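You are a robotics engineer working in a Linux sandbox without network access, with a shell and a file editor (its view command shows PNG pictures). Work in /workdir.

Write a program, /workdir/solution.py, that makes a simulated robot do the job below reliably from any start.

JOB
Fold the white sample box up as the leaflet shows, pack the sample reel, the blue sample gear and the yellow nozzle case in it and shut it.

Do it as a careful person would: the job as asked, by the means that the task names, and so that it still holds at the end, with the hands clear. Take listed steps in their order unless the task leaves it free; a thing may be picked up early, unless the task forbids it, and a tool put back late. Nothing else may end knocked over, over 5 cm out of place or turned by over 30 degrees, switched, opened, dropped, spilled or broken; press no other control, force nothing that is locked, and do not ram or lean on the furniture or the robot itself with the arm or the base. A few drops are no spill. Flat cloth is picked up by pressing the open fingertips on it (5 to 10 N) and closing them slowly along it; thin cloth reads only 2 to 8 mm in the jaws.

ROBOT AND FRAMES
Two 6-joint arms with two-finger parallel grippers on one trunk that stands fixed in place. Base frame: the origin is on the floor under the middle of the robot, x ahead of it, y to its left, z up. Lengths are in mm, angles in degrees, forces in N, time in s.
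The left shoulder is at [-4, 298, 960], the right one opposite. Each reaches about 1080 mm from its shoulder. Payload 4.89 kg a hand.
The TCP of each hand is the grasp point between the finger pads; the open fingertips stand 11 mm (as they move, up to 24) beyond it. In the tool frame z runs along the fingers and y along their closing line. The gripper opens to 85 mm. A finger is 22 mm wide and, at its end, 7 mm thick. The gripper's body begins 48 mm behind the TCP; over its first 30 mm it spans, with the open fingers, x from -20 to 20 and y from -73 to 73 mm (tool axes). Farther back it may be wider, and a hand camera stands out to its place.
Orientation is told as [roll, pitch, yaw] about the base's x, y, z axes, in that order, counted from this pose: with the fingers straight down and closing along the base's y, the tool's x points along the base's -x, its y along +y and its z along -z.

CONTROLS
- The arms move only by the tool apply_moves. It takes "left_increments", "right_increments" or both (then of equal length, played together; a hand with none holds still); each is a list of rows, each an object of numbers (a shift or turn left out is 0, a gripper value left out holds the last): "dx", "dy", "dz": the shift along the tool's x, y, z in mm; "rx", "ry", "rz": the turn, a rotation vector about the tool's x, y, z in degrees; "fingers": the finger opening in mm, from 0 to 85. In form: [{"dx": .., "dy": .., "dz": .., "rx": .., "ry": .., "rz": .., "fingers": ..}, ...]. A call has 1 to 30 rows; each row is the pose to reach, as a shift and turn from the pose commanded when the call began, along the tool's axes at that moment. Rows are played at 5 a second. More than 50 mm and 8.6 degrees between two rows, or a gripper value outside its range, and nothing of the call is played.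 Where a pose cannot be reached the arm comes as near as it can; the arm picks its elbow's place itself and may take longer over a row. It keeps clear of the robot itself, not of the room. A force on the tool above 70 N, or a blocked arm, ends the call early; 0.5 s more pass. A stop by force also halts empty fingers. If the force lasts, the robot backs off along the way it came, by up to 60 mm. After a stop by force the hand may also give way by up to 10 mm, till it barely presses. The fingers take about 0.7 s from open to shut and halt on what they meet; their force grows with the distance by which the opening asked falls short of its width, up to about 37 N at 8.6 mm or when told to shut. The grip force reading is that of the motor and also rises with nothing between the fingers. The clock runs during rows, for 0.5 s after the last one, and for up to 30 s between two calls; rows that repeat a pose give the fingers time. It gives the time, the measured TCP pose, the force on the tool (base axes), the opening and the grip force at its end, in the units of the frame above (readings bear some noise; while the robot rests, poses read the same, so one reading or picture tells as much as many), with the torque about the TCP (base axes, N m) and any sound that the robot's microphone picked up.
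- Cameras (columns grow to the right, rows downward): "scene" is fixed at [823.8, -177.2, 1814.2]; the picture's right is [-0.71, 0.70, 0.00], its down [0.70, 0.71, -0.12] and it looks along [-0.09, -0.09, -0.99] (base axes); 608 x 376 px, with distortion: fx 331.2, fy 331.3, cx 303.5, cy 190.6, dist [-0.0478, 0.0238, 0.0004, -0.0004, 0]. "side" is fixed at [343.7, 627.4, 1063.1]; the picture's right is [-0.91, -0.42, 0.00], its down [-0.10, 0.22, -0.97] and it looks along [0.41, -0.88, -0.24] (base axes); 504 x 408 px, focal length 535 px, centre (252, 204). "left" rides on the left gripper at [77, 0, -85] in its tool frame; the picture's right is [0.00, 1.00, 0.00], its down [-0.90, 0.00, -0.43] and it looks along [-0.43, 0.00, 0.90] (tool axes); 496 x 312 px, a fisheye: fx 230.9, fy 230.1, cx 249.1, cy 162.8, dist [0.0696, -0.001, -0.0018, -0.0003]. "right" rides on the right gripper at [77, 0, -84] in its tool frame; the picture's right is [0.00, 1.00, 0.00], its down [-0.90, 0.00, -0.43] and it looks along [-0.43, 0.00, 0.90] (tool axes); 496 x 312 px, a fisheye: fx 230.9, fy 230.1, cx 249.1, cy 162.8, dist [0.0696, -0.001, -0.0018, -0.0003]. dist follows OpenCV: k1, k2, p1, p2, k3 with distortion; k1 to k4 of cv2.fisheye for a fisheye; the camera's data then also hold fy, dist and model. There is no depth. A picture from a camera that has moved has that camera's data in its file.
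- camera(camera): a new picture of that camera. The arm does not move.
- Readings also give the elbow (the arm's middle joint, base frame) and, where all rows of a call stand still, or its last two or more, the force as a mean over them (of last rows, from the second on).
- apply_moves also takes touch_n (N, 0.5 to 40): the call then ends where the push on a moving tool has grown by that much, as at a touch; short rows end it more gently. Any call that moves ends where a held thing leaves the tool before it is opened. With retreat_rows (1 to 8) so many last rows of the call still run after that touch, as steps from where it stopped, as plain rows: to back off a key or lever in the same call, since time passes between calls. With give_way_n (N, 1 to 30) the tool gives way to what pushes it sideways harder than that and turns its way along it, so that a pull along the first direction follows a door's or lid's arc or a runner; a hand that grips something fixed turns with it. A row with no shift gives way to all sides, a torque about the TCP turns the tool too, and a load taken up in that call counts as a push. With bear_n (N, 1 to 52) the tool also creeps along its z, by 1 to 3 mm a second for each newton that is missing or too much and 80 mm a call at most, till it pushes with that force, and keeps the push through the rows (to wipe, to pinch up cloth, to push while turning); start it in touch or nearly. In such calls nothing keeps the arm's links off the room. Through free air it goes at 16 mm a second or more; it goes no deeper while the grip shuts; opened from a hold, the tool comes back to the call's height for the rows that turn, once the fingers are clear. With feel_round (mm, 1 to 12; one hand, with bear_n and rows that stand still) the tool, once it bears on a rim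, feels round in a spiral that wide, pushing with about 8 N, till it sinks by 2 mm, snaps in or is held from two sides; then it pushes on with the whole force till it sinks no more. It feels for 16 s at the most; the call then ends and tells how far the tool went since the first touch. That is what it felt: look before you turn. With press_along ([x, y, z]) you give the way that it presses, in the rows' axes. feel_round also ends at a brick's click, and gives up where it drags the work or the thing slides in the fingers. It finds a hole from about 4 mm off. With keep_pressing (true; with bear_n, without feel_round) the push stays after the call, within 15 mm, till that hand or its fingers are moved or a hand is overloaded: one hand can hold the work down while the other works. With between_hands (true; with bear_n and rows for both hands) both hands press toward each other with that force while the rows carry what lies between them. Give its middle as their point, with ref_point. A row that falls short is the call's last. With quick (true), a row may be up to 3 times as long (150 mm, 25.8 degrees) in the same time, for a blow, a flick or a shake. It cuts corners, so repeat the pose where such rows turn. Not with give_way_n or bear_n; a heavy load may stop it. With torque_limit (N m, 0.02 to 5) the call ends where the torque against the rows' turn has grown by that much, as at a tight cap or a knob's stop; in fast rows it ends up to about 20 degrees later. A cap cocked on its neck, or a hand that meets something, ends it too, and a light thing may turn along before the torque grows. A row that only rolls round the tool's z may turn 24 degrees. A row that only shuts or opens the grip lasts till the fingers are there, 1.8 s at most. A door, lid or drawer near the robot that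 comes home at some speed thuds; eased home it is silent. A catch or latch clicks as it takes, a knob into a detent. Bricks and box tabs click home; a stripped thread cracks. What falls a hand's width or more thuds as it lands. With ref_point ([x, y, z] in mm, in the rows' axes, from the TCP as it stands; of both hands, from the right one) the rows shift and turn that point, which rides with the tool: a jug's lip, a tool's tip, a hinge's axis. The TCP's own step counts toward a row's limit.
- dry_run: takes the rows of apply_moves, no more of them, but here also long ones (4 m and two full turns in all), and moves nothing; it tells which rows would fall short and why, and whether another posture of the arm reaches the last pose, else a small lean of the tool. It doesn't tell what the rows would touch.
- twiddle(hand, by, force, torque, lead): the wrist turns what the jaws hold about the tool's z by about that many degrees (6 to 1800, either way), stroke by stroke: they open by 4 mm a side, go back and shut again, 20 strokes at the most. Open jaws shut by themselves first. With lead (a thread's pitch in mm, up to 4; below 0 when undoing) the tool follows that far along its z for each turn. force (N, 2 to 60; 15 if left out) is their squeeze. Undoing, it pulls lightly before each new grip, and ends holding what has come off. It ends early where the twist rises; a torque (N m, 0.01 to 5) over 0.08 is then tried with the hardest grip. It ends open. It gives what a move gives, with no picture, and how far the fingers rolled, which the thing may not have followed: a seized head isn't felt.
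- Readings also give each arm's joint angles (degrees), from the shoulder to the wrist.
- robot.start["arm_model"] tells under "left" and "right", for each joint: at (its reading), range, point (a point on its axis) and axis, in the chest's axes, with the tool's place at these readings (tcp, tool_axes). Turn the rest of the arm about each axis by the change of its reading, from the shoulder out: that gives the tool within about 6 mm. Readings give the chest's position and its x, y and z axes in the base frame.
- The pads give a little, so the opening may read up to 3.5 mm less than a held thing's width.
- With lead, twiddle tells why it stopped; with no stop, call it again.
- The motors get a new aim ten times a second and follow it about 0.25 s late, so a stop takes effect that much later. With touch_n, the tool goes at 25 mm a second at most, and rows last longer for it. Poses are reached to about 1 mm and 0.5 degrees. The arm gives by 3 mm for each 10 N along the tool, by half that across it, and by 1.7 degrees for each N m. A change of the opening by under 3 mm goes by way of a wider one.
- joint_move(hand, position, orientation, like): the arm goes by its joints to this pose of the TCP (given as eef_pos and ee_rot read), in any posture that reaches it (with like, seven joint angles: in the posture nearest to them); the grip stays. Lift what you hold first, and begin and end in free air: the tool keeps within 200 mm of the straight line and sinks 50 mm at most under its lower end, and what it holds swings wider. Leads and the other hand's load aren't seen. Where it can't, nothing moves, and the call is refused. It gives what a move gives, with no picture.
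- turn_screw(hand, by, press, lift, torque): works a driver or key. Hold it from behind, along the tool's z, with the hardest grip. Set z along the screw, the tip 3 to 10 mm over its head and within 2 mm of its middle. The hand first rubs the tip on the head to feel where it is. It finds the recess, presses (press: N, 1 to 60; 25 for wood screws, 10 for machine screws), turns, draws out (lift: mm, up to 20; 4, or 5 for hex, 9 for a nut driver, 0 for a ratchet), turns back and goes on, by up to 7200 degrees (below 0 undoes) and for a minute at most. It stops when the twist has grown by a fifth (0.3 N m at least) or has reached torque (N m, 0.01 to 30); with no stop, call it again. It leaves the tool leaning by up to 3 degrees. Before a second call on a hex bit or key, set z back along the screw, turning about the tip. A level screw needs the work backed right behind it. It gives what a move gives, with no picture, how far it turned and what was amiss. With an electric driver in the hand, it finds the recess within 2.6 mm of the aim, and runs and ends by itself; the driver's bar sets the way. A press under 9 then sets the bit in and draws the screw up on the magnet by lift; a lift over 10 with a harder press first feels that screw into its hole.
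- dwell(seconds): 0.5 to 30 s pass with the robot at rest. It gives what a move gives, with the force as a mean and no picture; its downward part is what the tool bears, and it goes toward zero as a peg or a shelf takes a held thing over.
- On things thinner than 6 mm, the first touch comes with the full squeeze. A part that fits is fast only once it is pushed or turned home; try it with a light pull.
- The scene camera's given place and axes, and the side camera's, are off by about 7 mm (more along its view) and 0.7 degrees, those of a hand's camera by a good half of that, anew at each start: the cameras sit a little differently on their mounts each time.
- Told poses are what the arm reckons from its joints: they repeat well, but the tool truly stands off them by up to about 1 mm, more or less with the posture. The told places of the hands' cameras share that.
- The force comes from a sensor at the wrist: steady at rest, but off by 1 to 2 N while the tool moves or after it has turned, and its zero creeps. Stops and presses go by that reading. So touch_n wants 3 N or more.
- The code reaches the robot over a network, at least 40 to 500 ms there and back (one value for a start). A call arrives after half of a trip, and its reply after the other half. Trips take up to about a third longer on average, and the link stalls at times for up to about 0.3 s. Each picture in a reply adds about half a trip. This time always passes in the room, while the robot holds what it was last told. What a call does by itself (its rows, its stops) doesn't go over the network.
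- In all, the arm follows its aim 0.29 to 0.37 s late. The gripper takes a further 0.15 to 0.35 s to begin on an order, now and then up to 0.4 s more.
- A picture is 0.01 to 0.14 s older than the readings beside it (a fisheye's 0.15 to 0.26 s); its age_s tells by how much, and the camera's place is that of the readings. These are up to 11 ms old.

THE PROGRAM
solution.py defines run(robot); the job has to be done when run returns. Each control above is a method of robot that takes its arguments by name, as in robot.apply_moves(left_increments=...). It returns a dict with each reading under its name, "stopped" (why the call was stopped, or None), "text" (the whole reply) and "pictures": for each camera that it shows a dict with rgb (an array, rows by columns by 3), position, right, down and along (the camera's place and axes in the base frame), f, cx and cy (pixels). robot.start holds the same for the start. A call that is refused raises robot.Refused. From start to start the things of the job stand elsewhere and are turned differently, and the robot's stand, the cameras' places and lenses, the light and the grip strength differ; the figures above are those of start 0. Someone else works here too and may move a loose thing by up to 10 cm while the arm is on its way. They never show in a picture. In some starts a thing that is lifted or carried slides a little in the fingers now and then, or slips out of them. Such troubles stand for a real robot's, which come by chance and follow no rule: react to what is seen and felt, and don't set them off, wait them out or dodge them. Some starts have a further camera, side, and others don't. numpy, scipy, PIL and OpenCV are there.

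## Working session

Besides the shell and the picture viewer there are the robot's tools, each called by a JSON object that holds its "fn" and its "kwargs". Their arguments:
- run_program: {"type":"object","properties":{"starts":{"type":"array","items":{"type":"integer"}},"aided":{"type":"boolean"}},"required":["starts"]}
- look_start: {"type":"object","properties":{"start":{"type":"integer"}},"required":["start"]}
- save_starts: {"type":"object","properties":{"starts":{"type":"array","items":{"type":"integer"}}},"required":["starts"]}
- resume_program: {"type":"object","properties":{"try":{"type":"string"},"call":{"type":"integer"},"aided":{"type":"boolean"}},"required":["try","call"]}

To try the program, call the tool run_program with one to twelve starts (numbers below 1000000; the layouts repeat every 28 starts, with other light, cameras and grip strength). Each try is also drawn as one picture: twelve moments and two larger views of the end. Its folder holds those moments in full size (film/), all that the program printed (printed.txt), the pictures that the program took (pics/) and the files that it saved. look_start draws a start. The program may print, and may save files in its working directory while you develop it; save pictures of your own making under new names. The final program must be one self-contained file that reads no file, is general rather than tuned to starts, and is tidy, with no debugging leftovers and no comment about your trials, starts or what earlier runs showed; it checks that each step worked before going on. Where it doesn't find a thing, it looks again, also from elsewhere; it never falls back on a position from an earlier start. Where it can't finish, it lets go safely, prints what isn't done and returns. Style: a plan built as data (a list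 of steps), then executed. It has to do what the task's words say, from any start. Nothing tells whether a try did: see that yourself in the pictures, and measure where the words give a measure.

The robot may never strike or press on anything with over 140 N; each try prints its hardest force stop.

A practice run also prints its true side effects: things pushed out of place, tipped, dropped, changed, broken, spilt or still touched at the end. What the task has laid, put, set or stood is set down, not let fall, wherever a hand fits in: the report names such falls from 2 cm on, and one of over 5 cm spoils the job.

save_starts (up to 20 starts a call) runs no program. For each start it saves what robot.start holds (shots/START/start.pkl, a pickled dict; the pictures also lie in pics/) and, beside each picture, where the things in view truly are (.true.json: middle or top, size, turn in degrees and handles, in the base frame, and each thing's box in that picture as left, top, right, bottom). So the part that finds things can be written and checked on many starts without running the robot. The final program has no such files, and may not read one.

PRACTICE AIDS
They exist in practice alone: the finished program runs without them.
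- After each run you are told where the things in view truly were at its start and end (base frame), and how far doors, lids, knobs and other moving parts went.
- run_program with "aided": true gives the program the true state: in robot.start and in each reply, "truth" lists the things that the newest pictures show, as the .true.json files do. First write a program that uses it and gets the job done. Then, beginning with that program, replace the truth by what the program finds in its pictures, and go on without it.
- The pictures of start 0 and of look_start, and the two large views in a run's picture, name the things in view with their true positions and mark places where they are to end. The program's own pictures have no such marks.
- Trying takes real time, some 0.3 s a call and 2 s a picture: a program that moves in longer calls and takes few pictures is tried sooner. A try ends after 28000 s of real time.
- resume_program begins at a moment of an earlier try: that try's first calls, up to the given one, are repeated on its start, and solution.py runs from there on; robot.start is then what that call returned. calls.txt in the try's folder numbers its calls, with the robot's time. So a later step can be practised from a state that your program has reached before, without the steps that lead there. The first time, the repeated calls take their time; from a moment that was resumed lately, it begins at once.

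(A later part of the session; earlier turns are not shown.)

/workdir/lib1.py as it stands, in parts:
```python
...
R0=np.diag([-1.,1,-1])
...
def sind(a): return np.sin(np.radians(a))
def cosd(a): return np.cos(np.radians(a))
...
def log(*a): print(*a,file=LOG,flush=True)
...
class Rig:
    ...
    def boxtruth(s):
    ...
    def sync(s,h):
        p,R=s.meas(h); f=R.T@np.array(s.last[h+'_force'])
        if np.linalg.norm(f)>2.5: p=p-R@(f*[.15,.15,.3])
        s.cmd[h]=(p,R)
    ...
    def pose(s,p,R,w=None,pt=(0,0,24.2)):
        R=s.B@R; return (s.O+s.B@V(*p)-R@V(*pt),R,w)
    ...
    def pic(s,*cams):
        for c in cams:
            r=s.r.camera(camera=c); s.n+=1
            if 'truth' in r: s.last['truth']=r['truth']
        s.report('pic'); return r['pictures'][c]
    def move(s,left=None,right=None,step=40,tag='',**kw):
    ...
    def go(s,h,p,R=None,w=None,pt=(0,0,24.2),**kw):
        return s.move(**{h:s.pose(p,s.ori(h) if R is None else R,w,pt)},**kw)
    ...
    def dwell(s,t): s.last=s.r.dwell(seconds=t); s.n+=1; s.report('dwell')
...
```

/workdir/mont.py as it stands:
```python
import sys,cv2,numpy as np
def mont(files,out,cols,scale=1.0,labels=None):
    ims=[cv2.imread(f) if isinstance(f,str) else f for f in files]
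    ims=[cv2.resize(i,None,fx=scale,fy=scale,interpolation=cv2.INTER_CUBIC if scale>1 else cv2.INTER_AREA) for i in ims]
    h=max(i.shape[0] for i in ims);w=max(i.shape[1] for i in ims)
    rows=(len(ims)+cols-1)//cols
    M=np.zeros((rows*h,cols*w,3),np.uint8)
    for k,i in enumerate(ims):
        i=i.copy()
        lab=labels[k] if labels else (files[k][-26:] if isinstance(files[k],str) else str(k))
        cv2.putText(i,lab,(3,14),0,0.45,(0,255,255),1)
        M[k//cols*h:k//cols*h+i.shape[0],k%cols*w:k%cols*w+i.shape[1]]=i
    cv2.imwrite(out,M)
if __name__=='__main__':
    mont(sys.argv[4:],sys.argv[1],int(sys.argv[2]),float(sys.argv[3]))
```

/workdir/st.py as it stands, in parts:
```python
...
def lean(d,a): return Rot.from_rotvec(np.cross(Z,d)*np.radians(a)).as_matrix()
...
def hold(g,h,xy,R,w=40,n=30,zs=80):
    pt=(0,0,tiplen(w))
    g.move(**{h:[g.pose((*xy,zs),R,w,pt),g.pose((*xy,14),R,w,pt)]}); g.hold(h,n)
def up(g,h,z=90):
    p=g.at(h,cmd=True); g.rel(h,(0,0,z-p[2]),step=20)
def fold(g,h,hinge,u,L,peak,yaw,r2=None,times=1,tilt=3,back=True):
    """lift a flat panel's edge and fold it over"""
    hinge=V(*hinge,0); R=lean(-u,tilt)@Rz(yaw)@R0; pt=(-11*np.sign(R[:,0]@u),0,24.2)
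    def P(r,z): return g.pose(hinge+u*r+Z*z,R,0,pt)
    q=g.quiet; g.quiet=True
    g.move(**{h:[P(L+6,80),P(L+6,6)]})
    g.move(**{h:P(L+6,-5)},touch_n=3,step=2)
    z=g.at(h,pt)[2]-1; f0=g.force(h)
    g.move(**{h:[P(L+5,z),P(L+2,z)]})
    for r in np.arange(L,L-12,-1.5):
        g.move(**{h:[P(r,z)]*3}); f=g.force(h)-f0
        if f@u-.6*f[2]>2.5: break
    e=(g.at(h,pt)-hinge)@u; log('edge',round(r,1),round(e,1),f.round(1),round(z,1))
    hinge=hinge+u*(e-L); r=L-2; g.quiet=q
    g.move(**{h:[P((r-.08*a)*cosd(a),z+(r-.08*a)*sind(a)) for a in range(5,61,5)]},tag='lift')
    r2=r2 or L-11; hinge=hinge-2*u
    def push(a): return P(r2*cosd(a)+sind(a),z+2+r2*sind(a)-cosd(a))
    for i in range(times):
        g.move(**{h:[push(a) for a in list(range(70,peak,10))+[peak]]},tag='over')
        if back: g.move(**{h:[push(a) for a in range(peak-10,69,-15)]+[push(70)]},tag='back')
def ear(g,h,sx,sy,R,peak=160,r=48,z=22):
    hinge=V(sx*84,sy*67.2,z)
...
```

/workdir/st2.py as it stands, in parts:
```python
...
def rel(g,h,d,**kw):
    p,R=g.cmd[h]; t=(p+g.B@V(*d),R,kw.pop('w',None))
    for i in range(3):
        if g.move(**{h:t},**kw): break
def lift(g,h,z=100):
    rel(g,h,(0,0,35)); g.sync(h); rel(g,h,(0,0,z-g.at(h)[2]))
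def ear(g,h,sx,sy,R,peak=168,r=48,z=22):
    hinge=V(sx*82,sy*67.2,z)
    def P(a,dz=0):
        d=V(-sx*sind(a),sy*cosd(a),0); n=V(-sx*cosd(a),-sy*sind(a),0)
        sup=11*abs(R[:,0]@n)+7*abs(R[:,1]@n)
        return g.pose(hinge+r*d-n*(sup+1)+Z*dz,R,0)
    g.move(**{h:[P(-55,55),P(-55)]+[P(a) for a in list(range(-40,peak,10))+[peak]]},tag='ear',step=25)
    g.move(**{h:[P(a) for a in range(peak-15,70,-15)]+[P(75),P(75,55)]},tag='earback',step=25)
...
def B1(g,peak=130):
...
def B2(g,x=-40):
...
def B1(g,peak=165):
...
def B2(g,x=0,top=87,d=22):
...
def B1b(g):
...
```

```bash
cd /workdir && grep -A12 -E '^\[21\]' runs/023_start4/log.txt | cut -c1-230; sed -n 20,34p runs/023_start4/calls.txt; ls runs/023_start4/film; python3 mont.py v/a.png 3 0.7 $(ls runs/023_start4/film/* | sed -n 5,10p)
```

```text
[21]  t=48.3 L [-104.5, 20.6, 90.5] F[-1.0, -0.3, -0.4] w0.0 R [2.9, -29.9, 7.2] F[-1.2, -0.2, 30.7] w0.0 | LS=87 LF=-21 LB=-21 [718.0, -31.0, 741.0] 0.0 0
box [718.2 -30.6 740. ] -0.38
edge 42.8 43.2 [ 1.1  0.8 -0.7] 15.4
[33] lift t=70.8 L [105.5, 20.0, 57.3] F[-0.4, 0.5, -1.0] w0.0 R [-0.4, -30.0, 8.2] F[-0.1, -0.1, -0.3] w0.0 | LS=87 LF=-21 LB=-21 [718.0, -31.0, 741.0] 0.0 0 stops so far: 1, the hardest at 70 N
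[34] over t=74.0 L [38.5, 19.5, 29.2] F[-0.3, 0.9, -0.4] w0.0 R [-0.4, -30.0, 8.2] F[0.1, -0.1, 0.2] w0.0 | LS=87 LF=-21 LB=-21 [718.0, -31.0, 741.0] 0.0 0 stops so far: 1, the hardest at 70 N
[35] back t=76.3 L [95.1, 20.5, 58.9] F[-0.5, -0.0, -0.3] w0.0 R [-0.4, -29.9, 8.2] F[-0.3, 0.3, -0.2] w0.0 | LS=87 LF=-21 LB=-21 [718.0, -31.0, 741.0] 0.0 0 stops so far: 1, the hardest at 70 N
[36] over t=79.4 L [38.5, 20.2, 29.0] F[-0.0, 0.2, -0.3] w0.0 R [-0.4, -30.0, 8.2] F[-0.2, -0.0, -0.1] w0.0 | LS=87 LF=-21 LB=-21 [718.0, -31.0, 741.0] 0.0 0 stops so far: 1, the hardest at 70 N
[37] back t=81.8 L [95.1, 20.2, 58.8] F[-0.3, 0.3, -1.0] w0.0 R [-0.4, -30.0, 8.2] F[-0.5, 0.4, 0.0] w0.0 | LS=87 LF=-21 LB=-21 [718.0, -31.0, 741.0] 0.0 0 stops so far: 1, the hardest at 70 N
[38] over t=84.9 L [38.9, 19.6, 29.4] F[0.2, 0.3, -0.4] w0.0 R [-0.4, -30.0, 8.2] F[0.0, 0.0, -0.3] w0.0 | LS=87 LF=-21 LB=-21 [718.0, -31.0, 741.0] 0.0 0 stops so far: 1, the hardest at 70 N
[39] back t=87.2 L [94.8, 20.0, 58.1] F[-0.5, -0.3, -0.5] w0.0 R [-0.4, -30.0, 8.2] F[-0.2, 0.2, 0.5] w0.0 | LS=87 LF=-21 LB=-21 [718.0, -31.0, 741.0] 0.0 0 stops so far: 1, the hardest at 70 N
[40] over t=90.3 L [38.3, 20.4, 28.8] F[0.4, 0.4, -0.3] w0.0 R [-0.4, -30.0, 8.2] F[0.4, 0.3, 0.6] w0.0 | LS=87 LF=-21 LB=-21 [718.0, -31.0, 741.0] 0.0 0 stops so far: 1, the hardest at 70 N
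[41] back t=92.7 L [95.1, 20.0, 58.7] F[0.2, -0.1, -0.5] w0.0 R [-0.4, -29.9, 8.2] F[-0.1, 0.5, 0.3] w0.0 | LS=87 LF=-21 LB=-21 [718.0, -31.0, 741.0] 0.0 0 stops so far: 1, the hardest at 70 N
[42]  t=94.0 L [94.8, 19.8, 91.1] F[-0.7, 0.8, -0.5] w0.0 R [-0.4, -30.0, 8.3] F[-0.3, -0.1, 0.2] w0.0 | LS=87 LF=-21 LB=-21 [718.0, -31.0, 741.0] 0.0 0 stops so far: 1, the hardest at 70 N
20 46.8 s apply_moves
21 48.3 s apply_moves
22 51.2 s apply_moves
23 52.9 s apply_moves
24 55.2 s apply_moves
25 56.7 s apply_moves
26 58.2 s apply_moves
27 59.8 s apply_moves
28 61.3 s apply_moves
29 62.8 s apply_moves
30 64.4 s apply_moves
31 65.9 s apply_moves
32 67.5 s apply_moves
33 70.8 s apply_moves
34 74.0 s apply_moves
00_0s.png
01_14s.png
02_21s.png
03_34s.png
04_44s.png
05_57s.png
06_63s.png
07_76s.png
08_87s.png
09_94s.png
10_101s.png
11_115s.png
```

View /workdir/v/a.png

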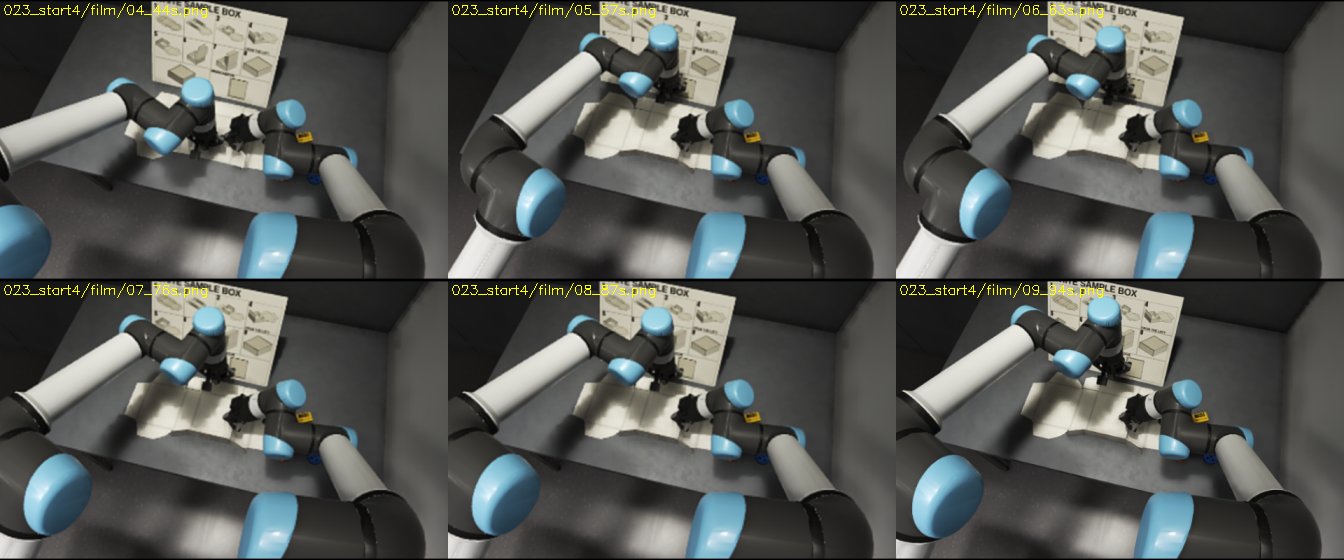

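```bash
cd /workdir
python3 - <<'E'
s=open('/workdir/st.py').read()
s=s.replace("times=1,tilt=3,back=True):","times=1,tilt=3,back=True,wait=0):").replace("""tag='over')
""","""tag='over')
        if wait: g.dwell(wait)
""")
open('/workdir/st.py','w').write(s)
E
cat > solution.py <<'E'
import sys,os
sys.path.insert(0,'/workdir')
from st2 import *
def run(robot):
    g=Rig(robot); g.boxtruth()
    g.move(left=g.pose((0,220,200),R0,0))
    g.move(right=g.pose((0,-120,200),HR,0))
    hold(g,'right',(0,-30),HR,0)
    for sx,n,wt in ((-1,3,10),(1,8,0)):
        fold(g,'left',(sx*81,20),sx*X,53.3,152,0,times=n,wait=wt); up(g,'left'); g.boxtruth()
    g.pic('scene')
    for sx in (1,-1): ear(g,'left',sx,1,R0,r=45)
    log('A done',g.n)
    B1(g); g.go('right',(0,-190,60),R0,0); B1b(g); log('B1 done',g.n); B2(g); log('B done',g.n)
E
```

```text
(no output)
```

{"fn": "run_program", "kwargs": {"starts": [12], "aided": true}}

```text
start 12: the program ran to its end; ended at 235 s after 93 calls; force stops 0; side effects: kit box is still touched; kit box front is still touched; kit box inner is still touched; picture: runs/024_start12/film.png
truly, at the start (base frame, mm): white sample box middle [642.0, -18.0, 741.0], turned 4.0 degrees; sample reel middle [638.0, -388.0, 749.0], turned 19.0 degrees; white sample box inside top [642.0, -16.0, 742.0], turned 4.0 degrees; blue sample gear middle [738.0, -288.0, 748.0], turned -67.0 degrees; yellow nozzle case middle [559.0, -415.0, 748.0], turned 78.0 degrees; white sample box left back ear middle [529.0, 71.0, 741.0], turned to 0.0 degrees (shut 90.0, open 0.0); white sample box left side middle [534.0, -24.0, 741.0], turned to -0.0 degrees (shut 90.0, open 0.0); white sample box back wall middle [635.0, 78.0, 741.0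], turned to -0.0 degrees (shut 90.0, open 0.0); white sample box left lid wing middle [532.0, 168.0, 741.0], turned to 0.0 degrees (shut 90.0, open 0.0); white sample box lid middle [630.0, 171.0, 741.0], turned to 0.0 degrees (shut 90.0, open 0.0); white sample box left front ear middle [541.0, -121.0, 741.0], turned to -0.0 degrees (shut 90.0, open 0.0); white sample box front wall middle [648.0, -114.0, 741.0], turned to -0.0 degrees (shut 90.0, open 0.0); white sample box right back ear middle [743.0, 85.0, 741.0], turned to 0.0 degrees (shut 90.0, open 0.0); white sample box right side middle [749.0, -11.0, 741.0], turned to -0.0 degrees (shut 90.0, open 0.0); white sample box wall top middle [650.0, -142.0, 741.0], turned to -0.0 degrees (shut 90.0, open 0.0); white sample box right lid wing middle [727.0, 181.0, 741.0], turned to 0.0 degrees (shut 90.0, open 0.0)
truly, at the end (base frame, mm): white sample box middle [645.0, -18.0, 741.0], turned 3.0 degrees; sample reel middle [638.0, -388.0, 749.0], turned 19.0 degrees; white sample box inside top [645.0, -17.0, 742.0], turned 3.0 degrees; blue sample gear middle [738.0, -288.0, 748.0], turned -67.0 degrees; yellow nozzle case middle [559.0, -415.0, 748.0], turned 78.0 degrees; white sample box wall top middle [649.0, -86.0, 796.0], turned to 24.6 degrees (shut 90.0, open 0.0); white sample box inner wall middle [648.0, -68.0, 778.0], turned to 115.1 degrees (shut 90.0, open 0.0); white sample box front wall middle [649.0, -87.0, 768.0], turned to 90.5 degrees (shut 90.0, open 0.0); white sample box right front ear middle [703.0, -82.0, 769.0], turned to 90.7 degrees (shut 90.0, open 0.0); white sample box left front ear middle [595.0, -88.0, 769.0], turned to 90.7 degrees (shut 90.0, open 0.0); white sample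 box right back ear middle [696.0, 55.0, 769.0], turned to 84.6 degrees (shut 90.0, open 0.0); white sample box left back ear middle [586.0, 48.0, 769.0], turned to 84.5 degrees (shut 90.0, open 0.0); white sample box back wall middle [639.0, 78.0, 741.0], turned to 0.2 degrees (shut 90.0, open 0.0); white sample box right side middle [728.0, -13.0, 767.0], turned to 85.7 degrees (shut 90.0, open 0.0); white sample box left side middle [562.0, -23.0, 767.0], turned to 85.7 degrees (shut 90.0, open 0.0); white sample box lid middle [634.0, 170.0, 741.0], turned to -0.2 degrees (shut 90.0, open 0.0)
truly, parts that move: white sample box left back ear turns from 90 (shut) to 0 (open) degrees: 0 at the start, -27.7 to 164.2 on the way, 84.5 at the end; white sample box left side turns from 90 (shut) to 0 (open) degrees: -0 at the start, -0 to 149.9 on the way, 85.7 at the end; white sample box back wall turns from 90 (shut) to 0 (open) degrees: -0 at the start, -0 to 0.2 on the way, 0.2 at the end; white sample box left lid wing turns from 90 (shut) to 0 (open) degrees: 0 at the start, 0 to 0 on the way, 0 at the end; white sample box lid turns from 90 (shut) to 0 (open) degrees: 0 at the start, -0.2 to 0 on the way, -0.2 at the end; white sample box left front ear turns from 90 (shut) to 0 (open) degrees: -0 at the start, -27.7 to 161 on the way, 90.7 at the end; white sample box front wall turns from 90 (shut) to 0 (open) degrees: -0 at the start, -0.2 to 90.7 on the way, 90.5 at the end; white sample box right back ear turns from 90 (shut) to 0 (open) degrees: 0 at the start, -23.1 to 164.6 on the way, 84.6 at the end
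```

```bash
cd /workdir && ./ll 200 | grep -E 'dwell|back|ear|reach|done' | sed 's/t=.*L \[.*\] F\(.*\) w.* R \[.*| /\1 /; s/\[[0-9.]*, [-0-9.]*, 74.*//' | cut -c1-100;  ./ll 20 290 | sed 's/L \[.*R \[/R [/; s/LB=.. RB=..//' | cut -c1-125
```

```text
[13] dwell [-3.2, 0.4, 3.6] LS=150 LF=-28 LB=-28 
[14] back [1.5, 0.3, 0.2] LS=89 LF=-13 LB=-13 
[16] dwell [-3.0, 0.1, 3.8] LS=150 LF=-28 LB=-28 
[17] back [0.9, 0.4, 0.0] LS=89 LF=-13 LB=-13 
[19] dwell [-3.1, 0.9, 4.0] LS=150 LF=-28 LB=-28 
[20] back [-0.3, 1.2, 0.5] LS=90 LF=-13 LB=-13 
[30] back [0.2, -0.6, -1.0] LS=90 RS=77 LF=-13 RF=-6 LB=-13 RB=-6 
[32] back [0.3, -0.5, -0.7] LS=90 RS=80 LF=-13 RF=-7 LB=-13 RB=-7 
[34] back [0.4, -0.9, -0.4] LS=90 RS=82 LF=-13 RF=-8 LB=-13 RB=-8 
[36] back [-0.2, 0.1, -0.5] LS=90 RS=84 LF=-13 RF=-8 LB=-13 RB=-8 
[38] back [0.3, -0.1, -0.4] LS=90 RS=86 LF=-13 RF=-9 LB=-13 RB=-9 
[40] back [-0.4, -0.6, -1.2] LS=90 RS=86 LF=-13 RF=-9 LB=-13 RB=-9 
[42] back [0.8, -0.6, -1.1] LS=90 RS=87 LF=-13 RF=-10 LB=-13 RB=-9 
[44] back [-0.0, -0.1, -0.6] LS=90 RS=87 LF=-13 RF=-10 LB=-13 RB=-10 
[47] ear [0.3, 0.4, -1.4] LS=90 RS=80 LF=-13 RF=-10 LB=-13 RB=165 
[48] earback [0.5, 0.1, -0.9] LS=90 RS=79 LF=-13 RF=-10 LB=-13 RB=85 
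[49] ear [0.0, 0.0, -1.3] LS=86 RS=79 LF=-13 RF=-10 LB=147 RB=85 
[50] ear [1.4, -0.1, -0.9] LS=81 RS=79 LF=-13 RF=-10 LB=164 RB=85 
[51] earback [0.2, 0.1, -1.7] LS=80 RS=79 LF=-13 RF=-10 LB=85 RB=85 
A done 51
[59] ear [-5.0, 1.7, 31.6] LS=80 RS=83 LF=-13 RF=148 LB=85 RB=85 
[60] ear [-5.3, 1.7, 31.9] LS=80 RS=79 LF=-13 RF=161 LB=85 RB=85 
[61] earback [-5.1, 1.7, 31.4] LS=80 RS=79 LF=-13 RF=85 LB=85 RB=85 
[62] ear [-4.0, 1.0, 31.0] LS=86 RS=79 LF=148 RF=85 LB=85 RB=85 
[63] ear [-4.0, 1.1, 30.9] LS=82 RS=79 LF=161 RF=85 LB=85 RB=85 
[64] earback [-3.2, 0.7, 30.3] LS=81 RS=79 LF=83 RF=85 LB=84 RB=85 
B1 done 81
B done 93
/workdir/runs/024_start12/
[77] a30 t=208.7 R [-0.2, -119.6, 45.5] F[1.5, -2.6, 0.1] w0.0 | LS=81 RS=79 LF=83 RF=85  FW=33 WT=10 IW=81 [645.0, -18.0, 74
[78] a60 t=210.4 R [0.1, -93.8, 63.1] F[0.8, -2.1, -0.4] w0.0 | LS=81 RS=79 LF=84 RF=85  FW=63 WT=7 IW=68 [645.0, -18.0, 741.
[79] a84 t=212.2 R [0.1, -66.6, 64.4] F[0.5, -1.9, 1.3] w0.0 | LS=81 RS=79 LF=89 RF=90  FW=86 WT=6 IW=65 [645.0, -18.0, 741.0
[80] level t=213.6 R [0.2, -64.5, 61.0] F[-1.5, 0.2, 10.3] w0.0 | LS=81 RS=80 LF=89 RF=92  FW=87 WT=6 IW=75 [645.0, -18.0, 74
[81]  t=216.4 R [-0.3, -151.1, 61.6] F[0.4, -0.1, -0.8] w0.0 | LS=81 RS=80 LF=83 RF=85  FW=44 WT=2 IW=44 [645.0, -18.0, 741.0
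B1 done 81
box [645.  -18.2 740. ] 3.37
[82]  t=219.6 R [0.5, -162.2, 53.0] F[-2.9, -5.3, 0.3] w38.1 | LS=81 RS=80 LF=83 RF=85  FW=44 WT=2 IW=44 [645.0, -18.0, 741.0
[83]  t=221.0 R [-0.4, -138.2, 52.0] F[-3.3, -5.3, 0.9] w38.1 | LS=81 RS=80 LF=83 RF=85  FW=46 WT=2 IW=44 [645.0, -18.0, 741.
[84] a55 t=222.4 R [0.2, -118.4, 61.6] F[-2.7, -6.2, 0.5] w38.1 | LS=81 RS=80 LF=83 RF=85  FW=60 WT=2 IW=45 [645.0, -18.0, 74
[85] a70 t=223.8 R [0.4, -96.6, 64.3] F[-4.0, -6.1, 1.0] w38.1 | LS=81 RS=80 LF=86 RF=86  FW=74 WT=2 IW=50 [645.0, -18.0, 741
[86] a85 t=225.3 R [-0.1, -75.9, 60.6] F[-3.8, -6.0, 1.2] w38.1 | LS=81 RS=80 LF=89 RF=90  FW=89 WT=4 IW=57 [645.0, -18.0, 74
[87] b85 t=226.5 R [0.2, -73.7, 56.5] F[-3.3, -6.1, 2.4] w38.1 | LS=81 RS=81 LF=89 RF=90  FW=89 WT=6 IW=68 [645.0, -18.0, 741
[88] b97 t=227.7 R [0.2, -72.6, 52.8] F[-4.4, -4.9, 5.8] w38.1 | LS=81 RS=81 LF=90 RF=91  FW=90 WT=6 IW=79 [645.0, -18.0, 741
[89] b107 t=228.8 R [0.2, -70.1, 49.1] F[-5.4, -6.7, 7.9] w38.3 | LS=82 RS=82 LF=91 RF=92  FW=91 WT=9 IW=86 [645.0, -18.0, 74
[90] b117 t=230.0 R [0.2, -68.8, 46.0] F[-5.9, -5.1, 12.1] w38.9 | LS=83 RS=83 LF=91 RF=91  FW=90 WT=9 IW=96 [645.0, -18.0, 7
[91] b127 t=231.2 R [0.2, -70.4, 43.4] F[-7.7, -4.9, 15.9] w39.2 | LS=84 RS=84 LF=91 RF=91  FW=90 WT=12 IW=102 [645.0, -18.0,
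[92]  t=233.2 R [0.4, -56.1, 39.7] F[-5.1, -6.4, 12.2] w33.2 | LS=85 RS=85 LF=91 RF=91  FW=90 WT=16 IW=109 [645.0, -18.0, 741
[93]  t=234.8 R [0.3, -57.6, 37.6] F[-7.5, -7.7, 23.3] w30.0 | LS=86 RS=86 LF=91 RF=91  FW=90 WT=24 IW=115 [645.0, -18.0, 741
B done 93
```

```bash
cd /workdir
cat >> st2.py <<'E'
def nudge(g,h,sx,y=-40):
    P=lambda x,z:g.pose((sx*(x+11),y,z),R0,0)
    g.move(**{h:[P(100,75),P(100,38)]}); g.move(**{h:P(76,38)},touch_n=3,step=3,tag='nudge'); g.move(**{h:[P(95,38),P(95,75)]},tag='nudged')
def B1(g):
    g.boxtruth(); h='right'
    for sx in (-1,1): nudge(g,h,sx)
    g.boxtruth()
    fold(g,h,(0,-127.6),-Y,52,100,90,back=False)
def C(g):
    h='right'; RR=lean(-X,18)@R0; g.boxtruth()
    rel(g,h,(0,0,0),w=18); g.sync(h)
    for i in range(2): g.go(h,(-38,-67.3,26),RR,18,step=8)
    g.move(right=[g.pose((-38,-67.3,26),RR,6)]*5)
    lift(g,'left',100)
    RL=lean(X,10)@Rz(-180)@R0
    g.go('left',(60,80,110),Rz(-90)@R0,0); g.go('left',(60,80,110),RL,0); g.boxtruth()
    g.go('left',(38,-66,68),RL,0,pt=(11,0,24.2))
    g.hold('left',28)
    for w in (0,16):
        p,R=g.cmd[h]; g.move(right=[(p,R,w)]*4)
    g.dwell(5)
    lift(g,'left',100); g.go('left',(60,120,110),Rz(-90)@R0,0); g.go('left',(0,330,110),Rz(-90)@R0,0)
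    lift(g,'right',110)
    g.pic('scene')
def D(g):
    g.boxtruth(); R=lean(-Y,25)@Rz(90)@R0
    g.go('right',(0,100,110),R,0)
    hold(g,'right',(0,140),R,0); g.boxtruth()
    fold(g,'left',(0,254.6),Y,47,170,-90,wait=8); up(g,'left'); g.pic('scene'); g.boxtruth()
    g.go('left',(0,300,90),R0)
    for sx in (-1,1):
        g.go('left',(sx*130,280,90),R0)
        fold(g,'left',(sx*77.5,212),sx*X,45,170,0,wait=8); up(g,'left'); g.boxtruth()
    g.go('left',(0,330,110),Rz(-90)@R0,0)
    g.pic('side','scene')
E
cat > solution.py <<'E'
import sys,os
sys.path.insert(0,'/workdir')
from st2 import *
def run(robot):
    g=Rig(robot); B1(g); B1b(g); log('B1 done',g.n); B2(g); log('B done',g.n); C(g); log('C done',g.n); D(g); log('D done',g.n)
E
```

```text
(no output)
```

{"fn": "resume_program", "kwargs": {"try": "024_start12", "call": 64, "aided": true}}

```text
start 12: the program ran to its end; ended at 398 s after 102 calls; force stops 0; side effects: kit box lid is still touched; picture: runs/025_start12/film.png
truly, at the start (base frame, mm): white sample box middle [642.0, -18.0, 741.0], turned 4.0 degrees; sample reel middle [638.0, -388.0, 749.0], turned 19.0 degrees; white sample box inside top [642.0, -16.0, 742.0], turned 4.0 degrees; blue sample gear middle [738.0, -288.0, 748.0], turned -67.0 degrees; yellow nozzle case middle [559.0, -415.0, 748.0], turned 78.0 degrees; white sample box left back ear middle [529.0, 71.0, 741.0], turned to 0.0 degrees (shut 90.0, open 0.0); white sample box left side middle [534.0, -24.0, 741.0], turned to -0.0 degrees (shut 90.0, open 0.0); white sample box back wall middle [635.0, 78.0, 741.0], turned to -0.0 degrees (shut 90.0, open 0.0); white sample box left lid wing middle [532.0, 168.0, 741.0], turned to 0.0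 degrees (shut 90.0, open 0.0); white sample box lid middle [630.0, 171.0, 741.0], turned to 0.0 degrees (shut 90.0, open 0.0); white sample box left front ear middle [541.0, -121.0, 741.0], turned to -0.0 degrees (shut 90.0, open 0.0); white sample box front wall middle [648.0, -114.0, 741.0], turned to -0.0 degrees (shut 90.0, open 0.0); white sample box right back ear middle [743.0, 85.0, 741.0], turned to 0.0 degrees (shut 90.0, open 0.0); white sample box right side middle [749.0, -11.0, 741.0], turned to -0.0 degrees (shut 90.0, open 0.0); white sample box wall top middle [650.0, -142.0, 741.0], turned to -0.0 degrees (shut 90.0, open 0.0); white sample box right lid wing middle [727.0, 181.0, 741.0], turned to 0.0 degrees (shut 90.0, open 0.0)
truly, at the end (base frame, mm): white sample box middle [649.0, -19.0, 741.0], turned 2.0 degrees; sample reel middle [638.0, -388.0, 749.0], turned 19.0 degrees; white sample box inside top [649.0, -18.0, 742.0], turned 2.0 degrees; blue sample gear middle [738.0, -288.0, 748.0], turned -67.0 degrees; yellow nozzle case middle [559.0, -415.0, 748.0], turned 78.0 degrees; white sample box back wall middle [645.0, 77.0, 741.0], turned to -0.2 degrees (shut 90.0, open 0.0); white sample box lid middle [641.0, 170.0, 741.0], turned to 0.2 degrees (shut 90.0, open 0.0); white sample box left back ear middle [593.0, 49.0, 768.0], turned to 84.2 degrees (shut 90.0, open 0.0); white sample box right back ear middle [699.0, 53.0, 768.0], turned to 84.3 degrees (shut 90.0, open 0.0); white sample box left lid wing middle [568.0, 170.0, 761.0], turned to 101.0 degrees (shut 90.0, open 0.0); white sample box right lid wing middle [715.0, 176.0, 761.0], turned to 101.0 degrees (shut 90.0, open 0.0); white sample box lid flap middle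 [639.0, 231.0, 763.0], turned to 102.5 degrees (shut 90.0, open 0.0); white sample box left side middle [568.0, -22.0, 768.0], turned to 89.1 degrees (shut 90.0, open 0.0); white sample box right side middle [731.0, -15.0, 768.0], turned to 89.1 degrees (shut 90.0, open 0.0); white sample box inner wall middle [652.0, -83.0, 768.0], turned to 92.7 degrees (shut 90.0, open 0.0); white sample box wall top middle [652.0, -86.0, 794.0], turned to 86.5 degrees (shut 90.0, open 0.0)
truly, parts that move: white sample box left back ear turns from 90 (shut) to 0 (open) degrees: 0 at the start, -27.7 to 164.2 on the way, 84.2 at the end; white sample box left side turns from 90 (shut) to 0 (open) degrees: -0 at the start, -0 to 149.9 on the way, 89.1 at the end; white sample box back wall turns from 90 (shut) to 0 (open) degrees: -0 at the start, -1.7 to 0.2 on the way, -0.2 at the end; white sample box left lid wing turns from 90 (shut) to 0 (open) degrees: 0 at the start, 0 to 169.2 on the way, 101 at the end; white sample box lid turns from 90 (shut) to 0 (open) degrees: 0 at the start, -0.4 to 0.2 on the way, 0.2 at the end; white sample box left front ear turns from 90 (shut) to 0 (open) degrees: -0 at the start, -27.7 to 161 on the way, 89.6 at the end; white sample box front wall turns from 90 (shut) to 0 (open) degrees: -0 at the start, -0 to 90.8 on the way, 89.5 at the end; white sample box right back ear turns from 90 (shut) to 0 (open) degrees: 0 at the start, -23.1 to 164.6 on the way, 84.3 at the end
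```

```bash
cd /workdir && ./ll 200 | sed '/B done/q' | grep -E 'nudged|level|a85| b[0-9]|^\[3' | sed 's/L \[.*R \[/R [/; s/LB=.. RB=..//' | cut -c1-115; ./ll 200 | sed -n '/B done/,$p' | grep -E 'CLEAR|done|edge|lift|back|dwell|hold|heard|reach|stopped' | sed 's/ t=.*| / /' | cut -c1-170
```

```text
[3] nudged t=185.5 R [-106.2, -40.6, 74.9] F[-0.4, -0.3, -0.2] w0.0 | LS=91 RS=79 LF=83 RF=85  [644.0, -18.0, 741.0
[6] nudged t=191.4 R [105.5, -40.4, 75.3] F[0.5, 0.1, 0.2] w0.0 | LS=90 RS=88 LF=83 RF=85  [644.0, -18.0, 741.0] 3.
[20] level t=218.2 R [0.6, -65.8, 57.9] F[-0.2, -0.2, 5.8] w0.0 | LS=85 RS=86 LF=89 RF=89  FW=87 WT=9 IW=81 [645.0,
[26] a85 t=231.4 R [0.2, -76.6, 60.5] F[-3.6, -5.6, 0.6] w38.1 | LS=84 RS=85 LF=90 RF=90  FW=90 WT=4 IW=56 [645.0, 
[27] b85 t=232.6 R [0.4, -74.0, 55.5] F[-3.7, -5.3, 2.4] w38.1 | LS=84 RS=85 LF=90 RF=90  FW=89 WT=6 IW=69 [645.0, 
[28] b97 t=233.8 R [0.4, -73.3, 51.6] F[-4.2, -4.6, 3.8] w38.1 | LS=84 RS=85 LF=90 RF=90  FW=89 WT=9 IW=81 [645.0, 
[29] b107 t=235.0 R [0.4, -71.4, 46.3] F[-4.2, -6.7, 5.1] w38.1 | LS=84 RS=85 LF=93 RF=94  FW=91 WT=13 IW=94 [645.0
[30] b117 t=236.2 R [0.6, -70.3, 41.0] F[-3.6, -5.0, 4.1] w38.1 | LS=84 RS=85 LF=91 RF=91  FW=90 WT=11 IW=110 [645.
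[31] b127 t=237.3 R [0.7, -71.4, 39.0] F[-5.4, -4.0, 8.3] w38.3 | LS=85 RS=85 LF=90 RF=90  FW=90 WT=13 IW=114 [645.
[32]  t=239.3 R [0.3, -56.6, 33.9] F[-4.5, -4.7, 1.7] w30.5 | LS=85 RS=85 LF=90 RF=90  FW=90 WT=9 IW=118 [645.0, -1
[33]  t=241.4 R [0.1, -57.2, 27.3] F[-3.1, -2.8, 0.5] w26.7 | LS=86 RS=86 LF=90 RF=90  FW=90 WT=16 IW=123 [645.0, -
[34]  t=242.8 R [0.1, -57.5, 27.6] F[-4.0, -2.5, 0.7] w26.5 | LS=86 RS=86 LF=90 RF=90  FW=90 WT=16 IW=123 [645.0, -
[35]  t=244.9 R [-0.2, -60.4, 24.3] F[-2.3, -4.1, -0.1] w20.0 | LS=87 RS=87 LF=90 RF=90  FW=90 WT=28 IW=125 [645.0,
[36]  t=246.3 R [-0.5, -61.1, 23.3] F[-3.7, -3.7, 2.4] w20.0 | LS=87 RS=87 LF=90 RF=90  FW=90 WT=27 IW=127 [645.0, 
[37]  t=247.7 R [-0.2, -64.2, 21.3] F[-3.2, -1.2, 0.8] w12.7 | LS=88 RS=88 LF=90 RF=90  FW=90 WT=40 IW=127 [645.0, 
[38]  t=248.8 R [0.1, -66.0, 20.5] F[-4.4, -5.5, 0.4] w8.9 | LS=88 RS=88 LF=90 RF=90  FW=90 WT=47 IW=127 [645.0, -1
[39]  t=250.2 R [-0.5, -66.5, 21.6] F[-2.8, -2.6, -1.8] w8.1 | LS=88 RS=88 LF=90 RF=90  FW=90 WT=50 IW=126 [645.0, 
B done 39
[43]  LS=88 RS=88 LF=90 RF=90 LB=84 RB=84 FW=90 WT=50 IW=127 [645.0, -18.0, 741.0] 3.0 0 stopped in row 5 (right hand): the held thing left the tool; the commanded pose i
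CLEAR touch 8 [-15. -67. 151.]
[49] touch LS=88 RS=88 LF=90 RF=90 LB=84 RB=84 FW=90 WT=55 IW=124 [646.0, -19.0, 741.0] 3.0 0 stopped in row 1 (left hand): TOUCH's line, as far along as th
[50] hold LS=89 RS=89 LF=90 RF=90 LB=84 RB=84 FW=90 WT=84 IW=97 BW=-1 [646.0, -19.0, 742.0] 3.0 1
[51]  LS=89 RS=89 LF=90 RF=90 LB=84 RB=84 FW=90 WT=88 IW=93 BW=-1 [647.0, -19.0, 742.0] 3.0 1 heard: click, click
[53] dwell LS=89 RS=89 LF=90 RF=90 LB=84 RB=84 FW=90 WT=88 IW=92 BW=-2 [648.0, -19.0, 742.0] 3.0 1
C done 60
[63] touch LS=89 RS=89 LB=84 RB=84 WT=87 IW=92 [648.0, -19.0, 741.0] 3.0 0 stopped in row 1 (right hand): TOUCH's line, as far along as t
[64] hold LS=89 RS=89 LB=84 RB=84 WT=87 IW=92 LW=0 [648.0, -19.0, 741.0] 3.0 0
edge 44.0 45.7 [-1.1  5.6  2.5] -1.7
[71] lift LS=89 RS=89 LB=84 RB=84 WT=87 IW=92 LW=0 FL=67 [648.0, -19.0, 741.0] 3.0 0
[73] dwell LS=89 RS=89 LB=84 RB=84 WT=87 IW=93 LW=0 RW=0 FL=171 [648.0, -19.0, 741.0] 3.0 0
[74] back LS=89 RS=89 LB=84 RB=84 WT=87 IW=93 LW=0 RW=0 FL=102 [648.0, -19.0, 741.0] 3.0 0
edge 43.5 46.3 [-8.4  0.6  5.8] -1.7
[84] lift LS=89 RS=89 LB=84 RB=84 WT=87 IW=93 LW=60 RW=0 FL=102 [649.0, -19.0, 741.0] 2.0 0
[86] dwell LS=89 RS=89 LB=84 RB=84 WT=86 IW=93 LW=169 RW=0 FL=102 [649.0, -19.0, 741.0] 2.0 0
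[87] back LS=89 RS=89 LB=84 RB=84 WT=86 IW=93 LW=101 RW=0 FL=102 [649.0, -19.0, 741.0] 2.0 0
edge 43.5 45.4 [3.2 1.  0.8] -1.8
[95] lift LS=89 RS=89 LB=84 RB=84 IW=93 LW=101 RW=63 FL=102 [649.0, -19.0, 741.0] 2.0 0
[97] dwell LS=89 RS=89 LB=84 RB=84 WT=86 IW=93 LW=101 RW=169 FL=102 [649.0, -19.0, 741.0] 2.0 0
[98] back LS=89 RS=89 LB=84 RB=84 IW=93 LW=101 RW=101 FL=102 [649.0, -19.0, 741.0] 2.0 0
D done 102
```

```bash
cd /workdir
cat >> st2.py <<'E'
def r2(r,a): return V(0,r*cosd(a),r*sind(a))
def LP(a,b,s=132,off=0): return V(0,69.5,.5)+r2(53,a)+r2(s,a+b)+r2(off,a+b-90)
def E1(g):
    lift(g,'right',110); g.pic('scene'); g.boxtruth(); R=lean(-Y,30)@Rz(90)@R0
    g.go('right',(0,-5,110),R,0); hold(g,'right',(0,-5),R,0); g.boxtruth()
    def P(a,w,dz=0): return g.pose(LP(a,4*(a>0))+r2(32,102+a*.4)+r2(dz,102+a*.4),lean(-Y,12+a*.4)@R0,w)
    g.move(left=[P(0,30,40),P(0,30)]); g.move(left=[P(0,0)]*4)
    g.move(left=[P(a,0) for a in range(4,42,4)]); g.dwell(4)
    g.move(left=[P(40,30)]*3)
    for i in range(2): g.move(left=[P(40,30,40)])
    g.go('left',(0,330,170),lean(Y,50)@Rz(90)@R0,0)
    g.pic('side','scene')
def E2(g):
    def P(a,b,l,s=112,off=1): return g.pose(LP(a,b,s,off),lean(Y,l)@Rz(90)@R0,0,(11,0,24.2))
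    g.move(left=[P(8,0,65,190),P(10,0,65)])
    g.move(left=[P(a,0,min(65,110-a)) for a in range(15,61,5)])
    g.move(left=[P(a,5,min(65,110-a)) for a in range(65,91,5)]); g.dwell(8); g.pic('side')
    for b in (20,35,50):
        g.move(left=[P(90,b,10)],step=10)
        if b==20: 
            lift(g,'right',110); g.go('right',(0,-120,110)); g.go('right',(0,-72,30),pt=(-11,0,24.2))
    g.pic('side')
    for b in (60,70,80,88,92): g.move(left=[g.pose(LP(90,b,95,1),Rz(90)@R0,0,(-11,0,24.2))],step=8)
    g.dwell(8); g.pic('side')
    g.rel('left',(0,0,100),step=10); g.dwell(3); g.pic('side')
E
cat > solution.py <<'E'
import sys,os
sys.path.insert(0,'/workdir')
from st2 import *
def run(robot):
    g=Rig(robot); E1(g); log('E1',g.n); E2(g)
E
```

```text
(no output)
```

{"fn": "resume_program", "kwargs": {"try": "025_start12", "call": 166, "aided": true}}

```text
start 12: the program ran to its end; ended at 480 s after 42 calls; force stops 3, the hardest at 95 N; side effects: none; picture: runs/026_start12/film.png
truly, at the start (base frame, mm): white sample box middle [642.0, -18.0, 741.0], turned 4.0 degrees; sample reel middle [638.0, -388.0, 749.0], turned 19.0 degrees; white sample box inside top [642.0, -16.0, 742.0], turned 4.0 degrees; blue sample gear middle [738.0, -288.0, 748.0], turned -67.0 degrees; yellow nozzle case middle [559.0, -415.0, 748.0], turned 78.0 degrees; white sample box left back ear middle [529.0, 71.0, 741.0], turned to 0.0 degrees (shut 90.0, open 0.0); white sample box left side middle [534.0, -24.0, 741.0], turned to -0.0 degrees (shut 90.0, open 0.0); white sample box back wall middle [635.0, 78.0, 741.0], turned to -0.0 degrees (shut 90.0, open 0.0); white sample box left lid wing middle [532.0, 168.0, 741.0], turned to 0.0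 degrees (shut 90.0, open 0.0); white sample box lid middle [630.0, 171.0, 741.0], turned to 0.0 degrees (shut 90.0, open 0.0); white sample box left front ear middle [541.0, -121.0, 741.0], turned to -0.0 degrees (shut 90.0, open 0.0); white sample box front wall middle [648.0, -114.0, 741.0], turned to -0.0 degrees (shut 90.0, open 0.0); white sample box right back ear middle [743.0, 85.0, 741.0], turned to 0.0 degrees (shut 90.0, open 0.0); white sample box right side middle [749.0, -11.0, 741.0], turned to -0.0 degrees (shut 90.0, open 0.0); white sample box wall top middle [650.0, -142.0, 741.0], turned to -0.0 degrees (shut 90.0, open 0.0); white sample box right lid wing middle [727.0, 181.0, 741.0], turned to 0.0 degrees (shut 90.0, open 0.0)
truly, at the end (base frame, mm): white sample box middle [660.0, -15.0, 741.0], turned 2.0 degrees; sample reel middle [638.0, -388.0, 749.0], turned 19.0 degrees; white sample box inside top [660.0, -14.0, 742.0], turned 2.0 degrees; blue sample gear middle [738.0, -288.0, 748.0], turned -67.0 degrees; yellow nozzle case middle [559.0, -415.0, 748.0], turned 78.0 degrees; white sample box wall top middle [661.0, -83.0, 794.0], turned to 86.2 degrees (shut 90.0, open 0.0); white sample box front wall middle [662.0, -85.0, 768.0], turned to 89.5 degrees (shut 90.0, open 0.0); white sample box inner wall middle [661.0, -80.0, 768.0], turned to 93.0 degrees (shut 90.0, open 0.0); white sample box left front ear middle [609.0, -84.0, 768.0], turned to 89.6 degrees (shut 90.0, open 0.0); white sample box right front ear middle [714.0, -81.0, 768.0], turned to 89.6 degrees (shut 90.0, open 0.0); white sample box lid flap middle [659.0, 12.0, 886.0], turned to 102.1 degrees (shut 90.0, open 0.0); white sample box left side middle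 [578.0, -17.0, 768.0], turned to 88.9 degrees (shut 90.0, open 0.0); white sample box right side middle [741.0, -13.0, 768.0], turned to 88.9 degrees (shut 90.0, open 0.0); white sample box lid middle [658.0, 59.0, 841.0], turned to 65.6 degrees (shut 90.0, open 0.0); white sample box left lid wing middle [585.0, 37.0, 836.0], turned to 101.5 degrees (shut 90.0, open 0.0); white sample box right lid wing middle [732.0, 41.0, 836.0], turned to 101.5 degrees (shut 90.0, open 0.0)
truly, parts that move: white sample box left back ear turns from 90 (shut) to 0 (open) degrees: 0 at the start, 0 to 110.7 on the way, 110.7 at the end; white sample box left side turns from 90 (shut) to 0 (open) degrees: -0 at the start, -0 to 91.3 on the way, 88.9 at the end; white sample box back wall turns from 90 (shut) to 0 (open) degrees: -0 at the start, -1.7 to 91 on the way, 50.8 at the end; white sample box left lid wing turns from 90 (shut) to 0 (open) degrees: 0 at the start, 0 to 169.2 on the way, 101.5 at the end; white sample box lid turns from 90 (shut) to 0 (open) degrees: 0 at the start, -51.6 to 105.7 on the way, 65.6 at the end; white sample box left front ear turns from 90 (shut) to 0 (open) degrees: -0 at the start, -0 to 92.8 on the way, 89.6 at the end; white sample box front wall turns from 90 (shut) to 0 (open) degrees: -0 at the start, -0 to 90.8 on the way, 89.5 at the end; white sample box right back ear turns from 90 (shut) to 0 (open) degrees: 0 at the start, 0 to 111.9 on the way, 109.8 at the end
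```

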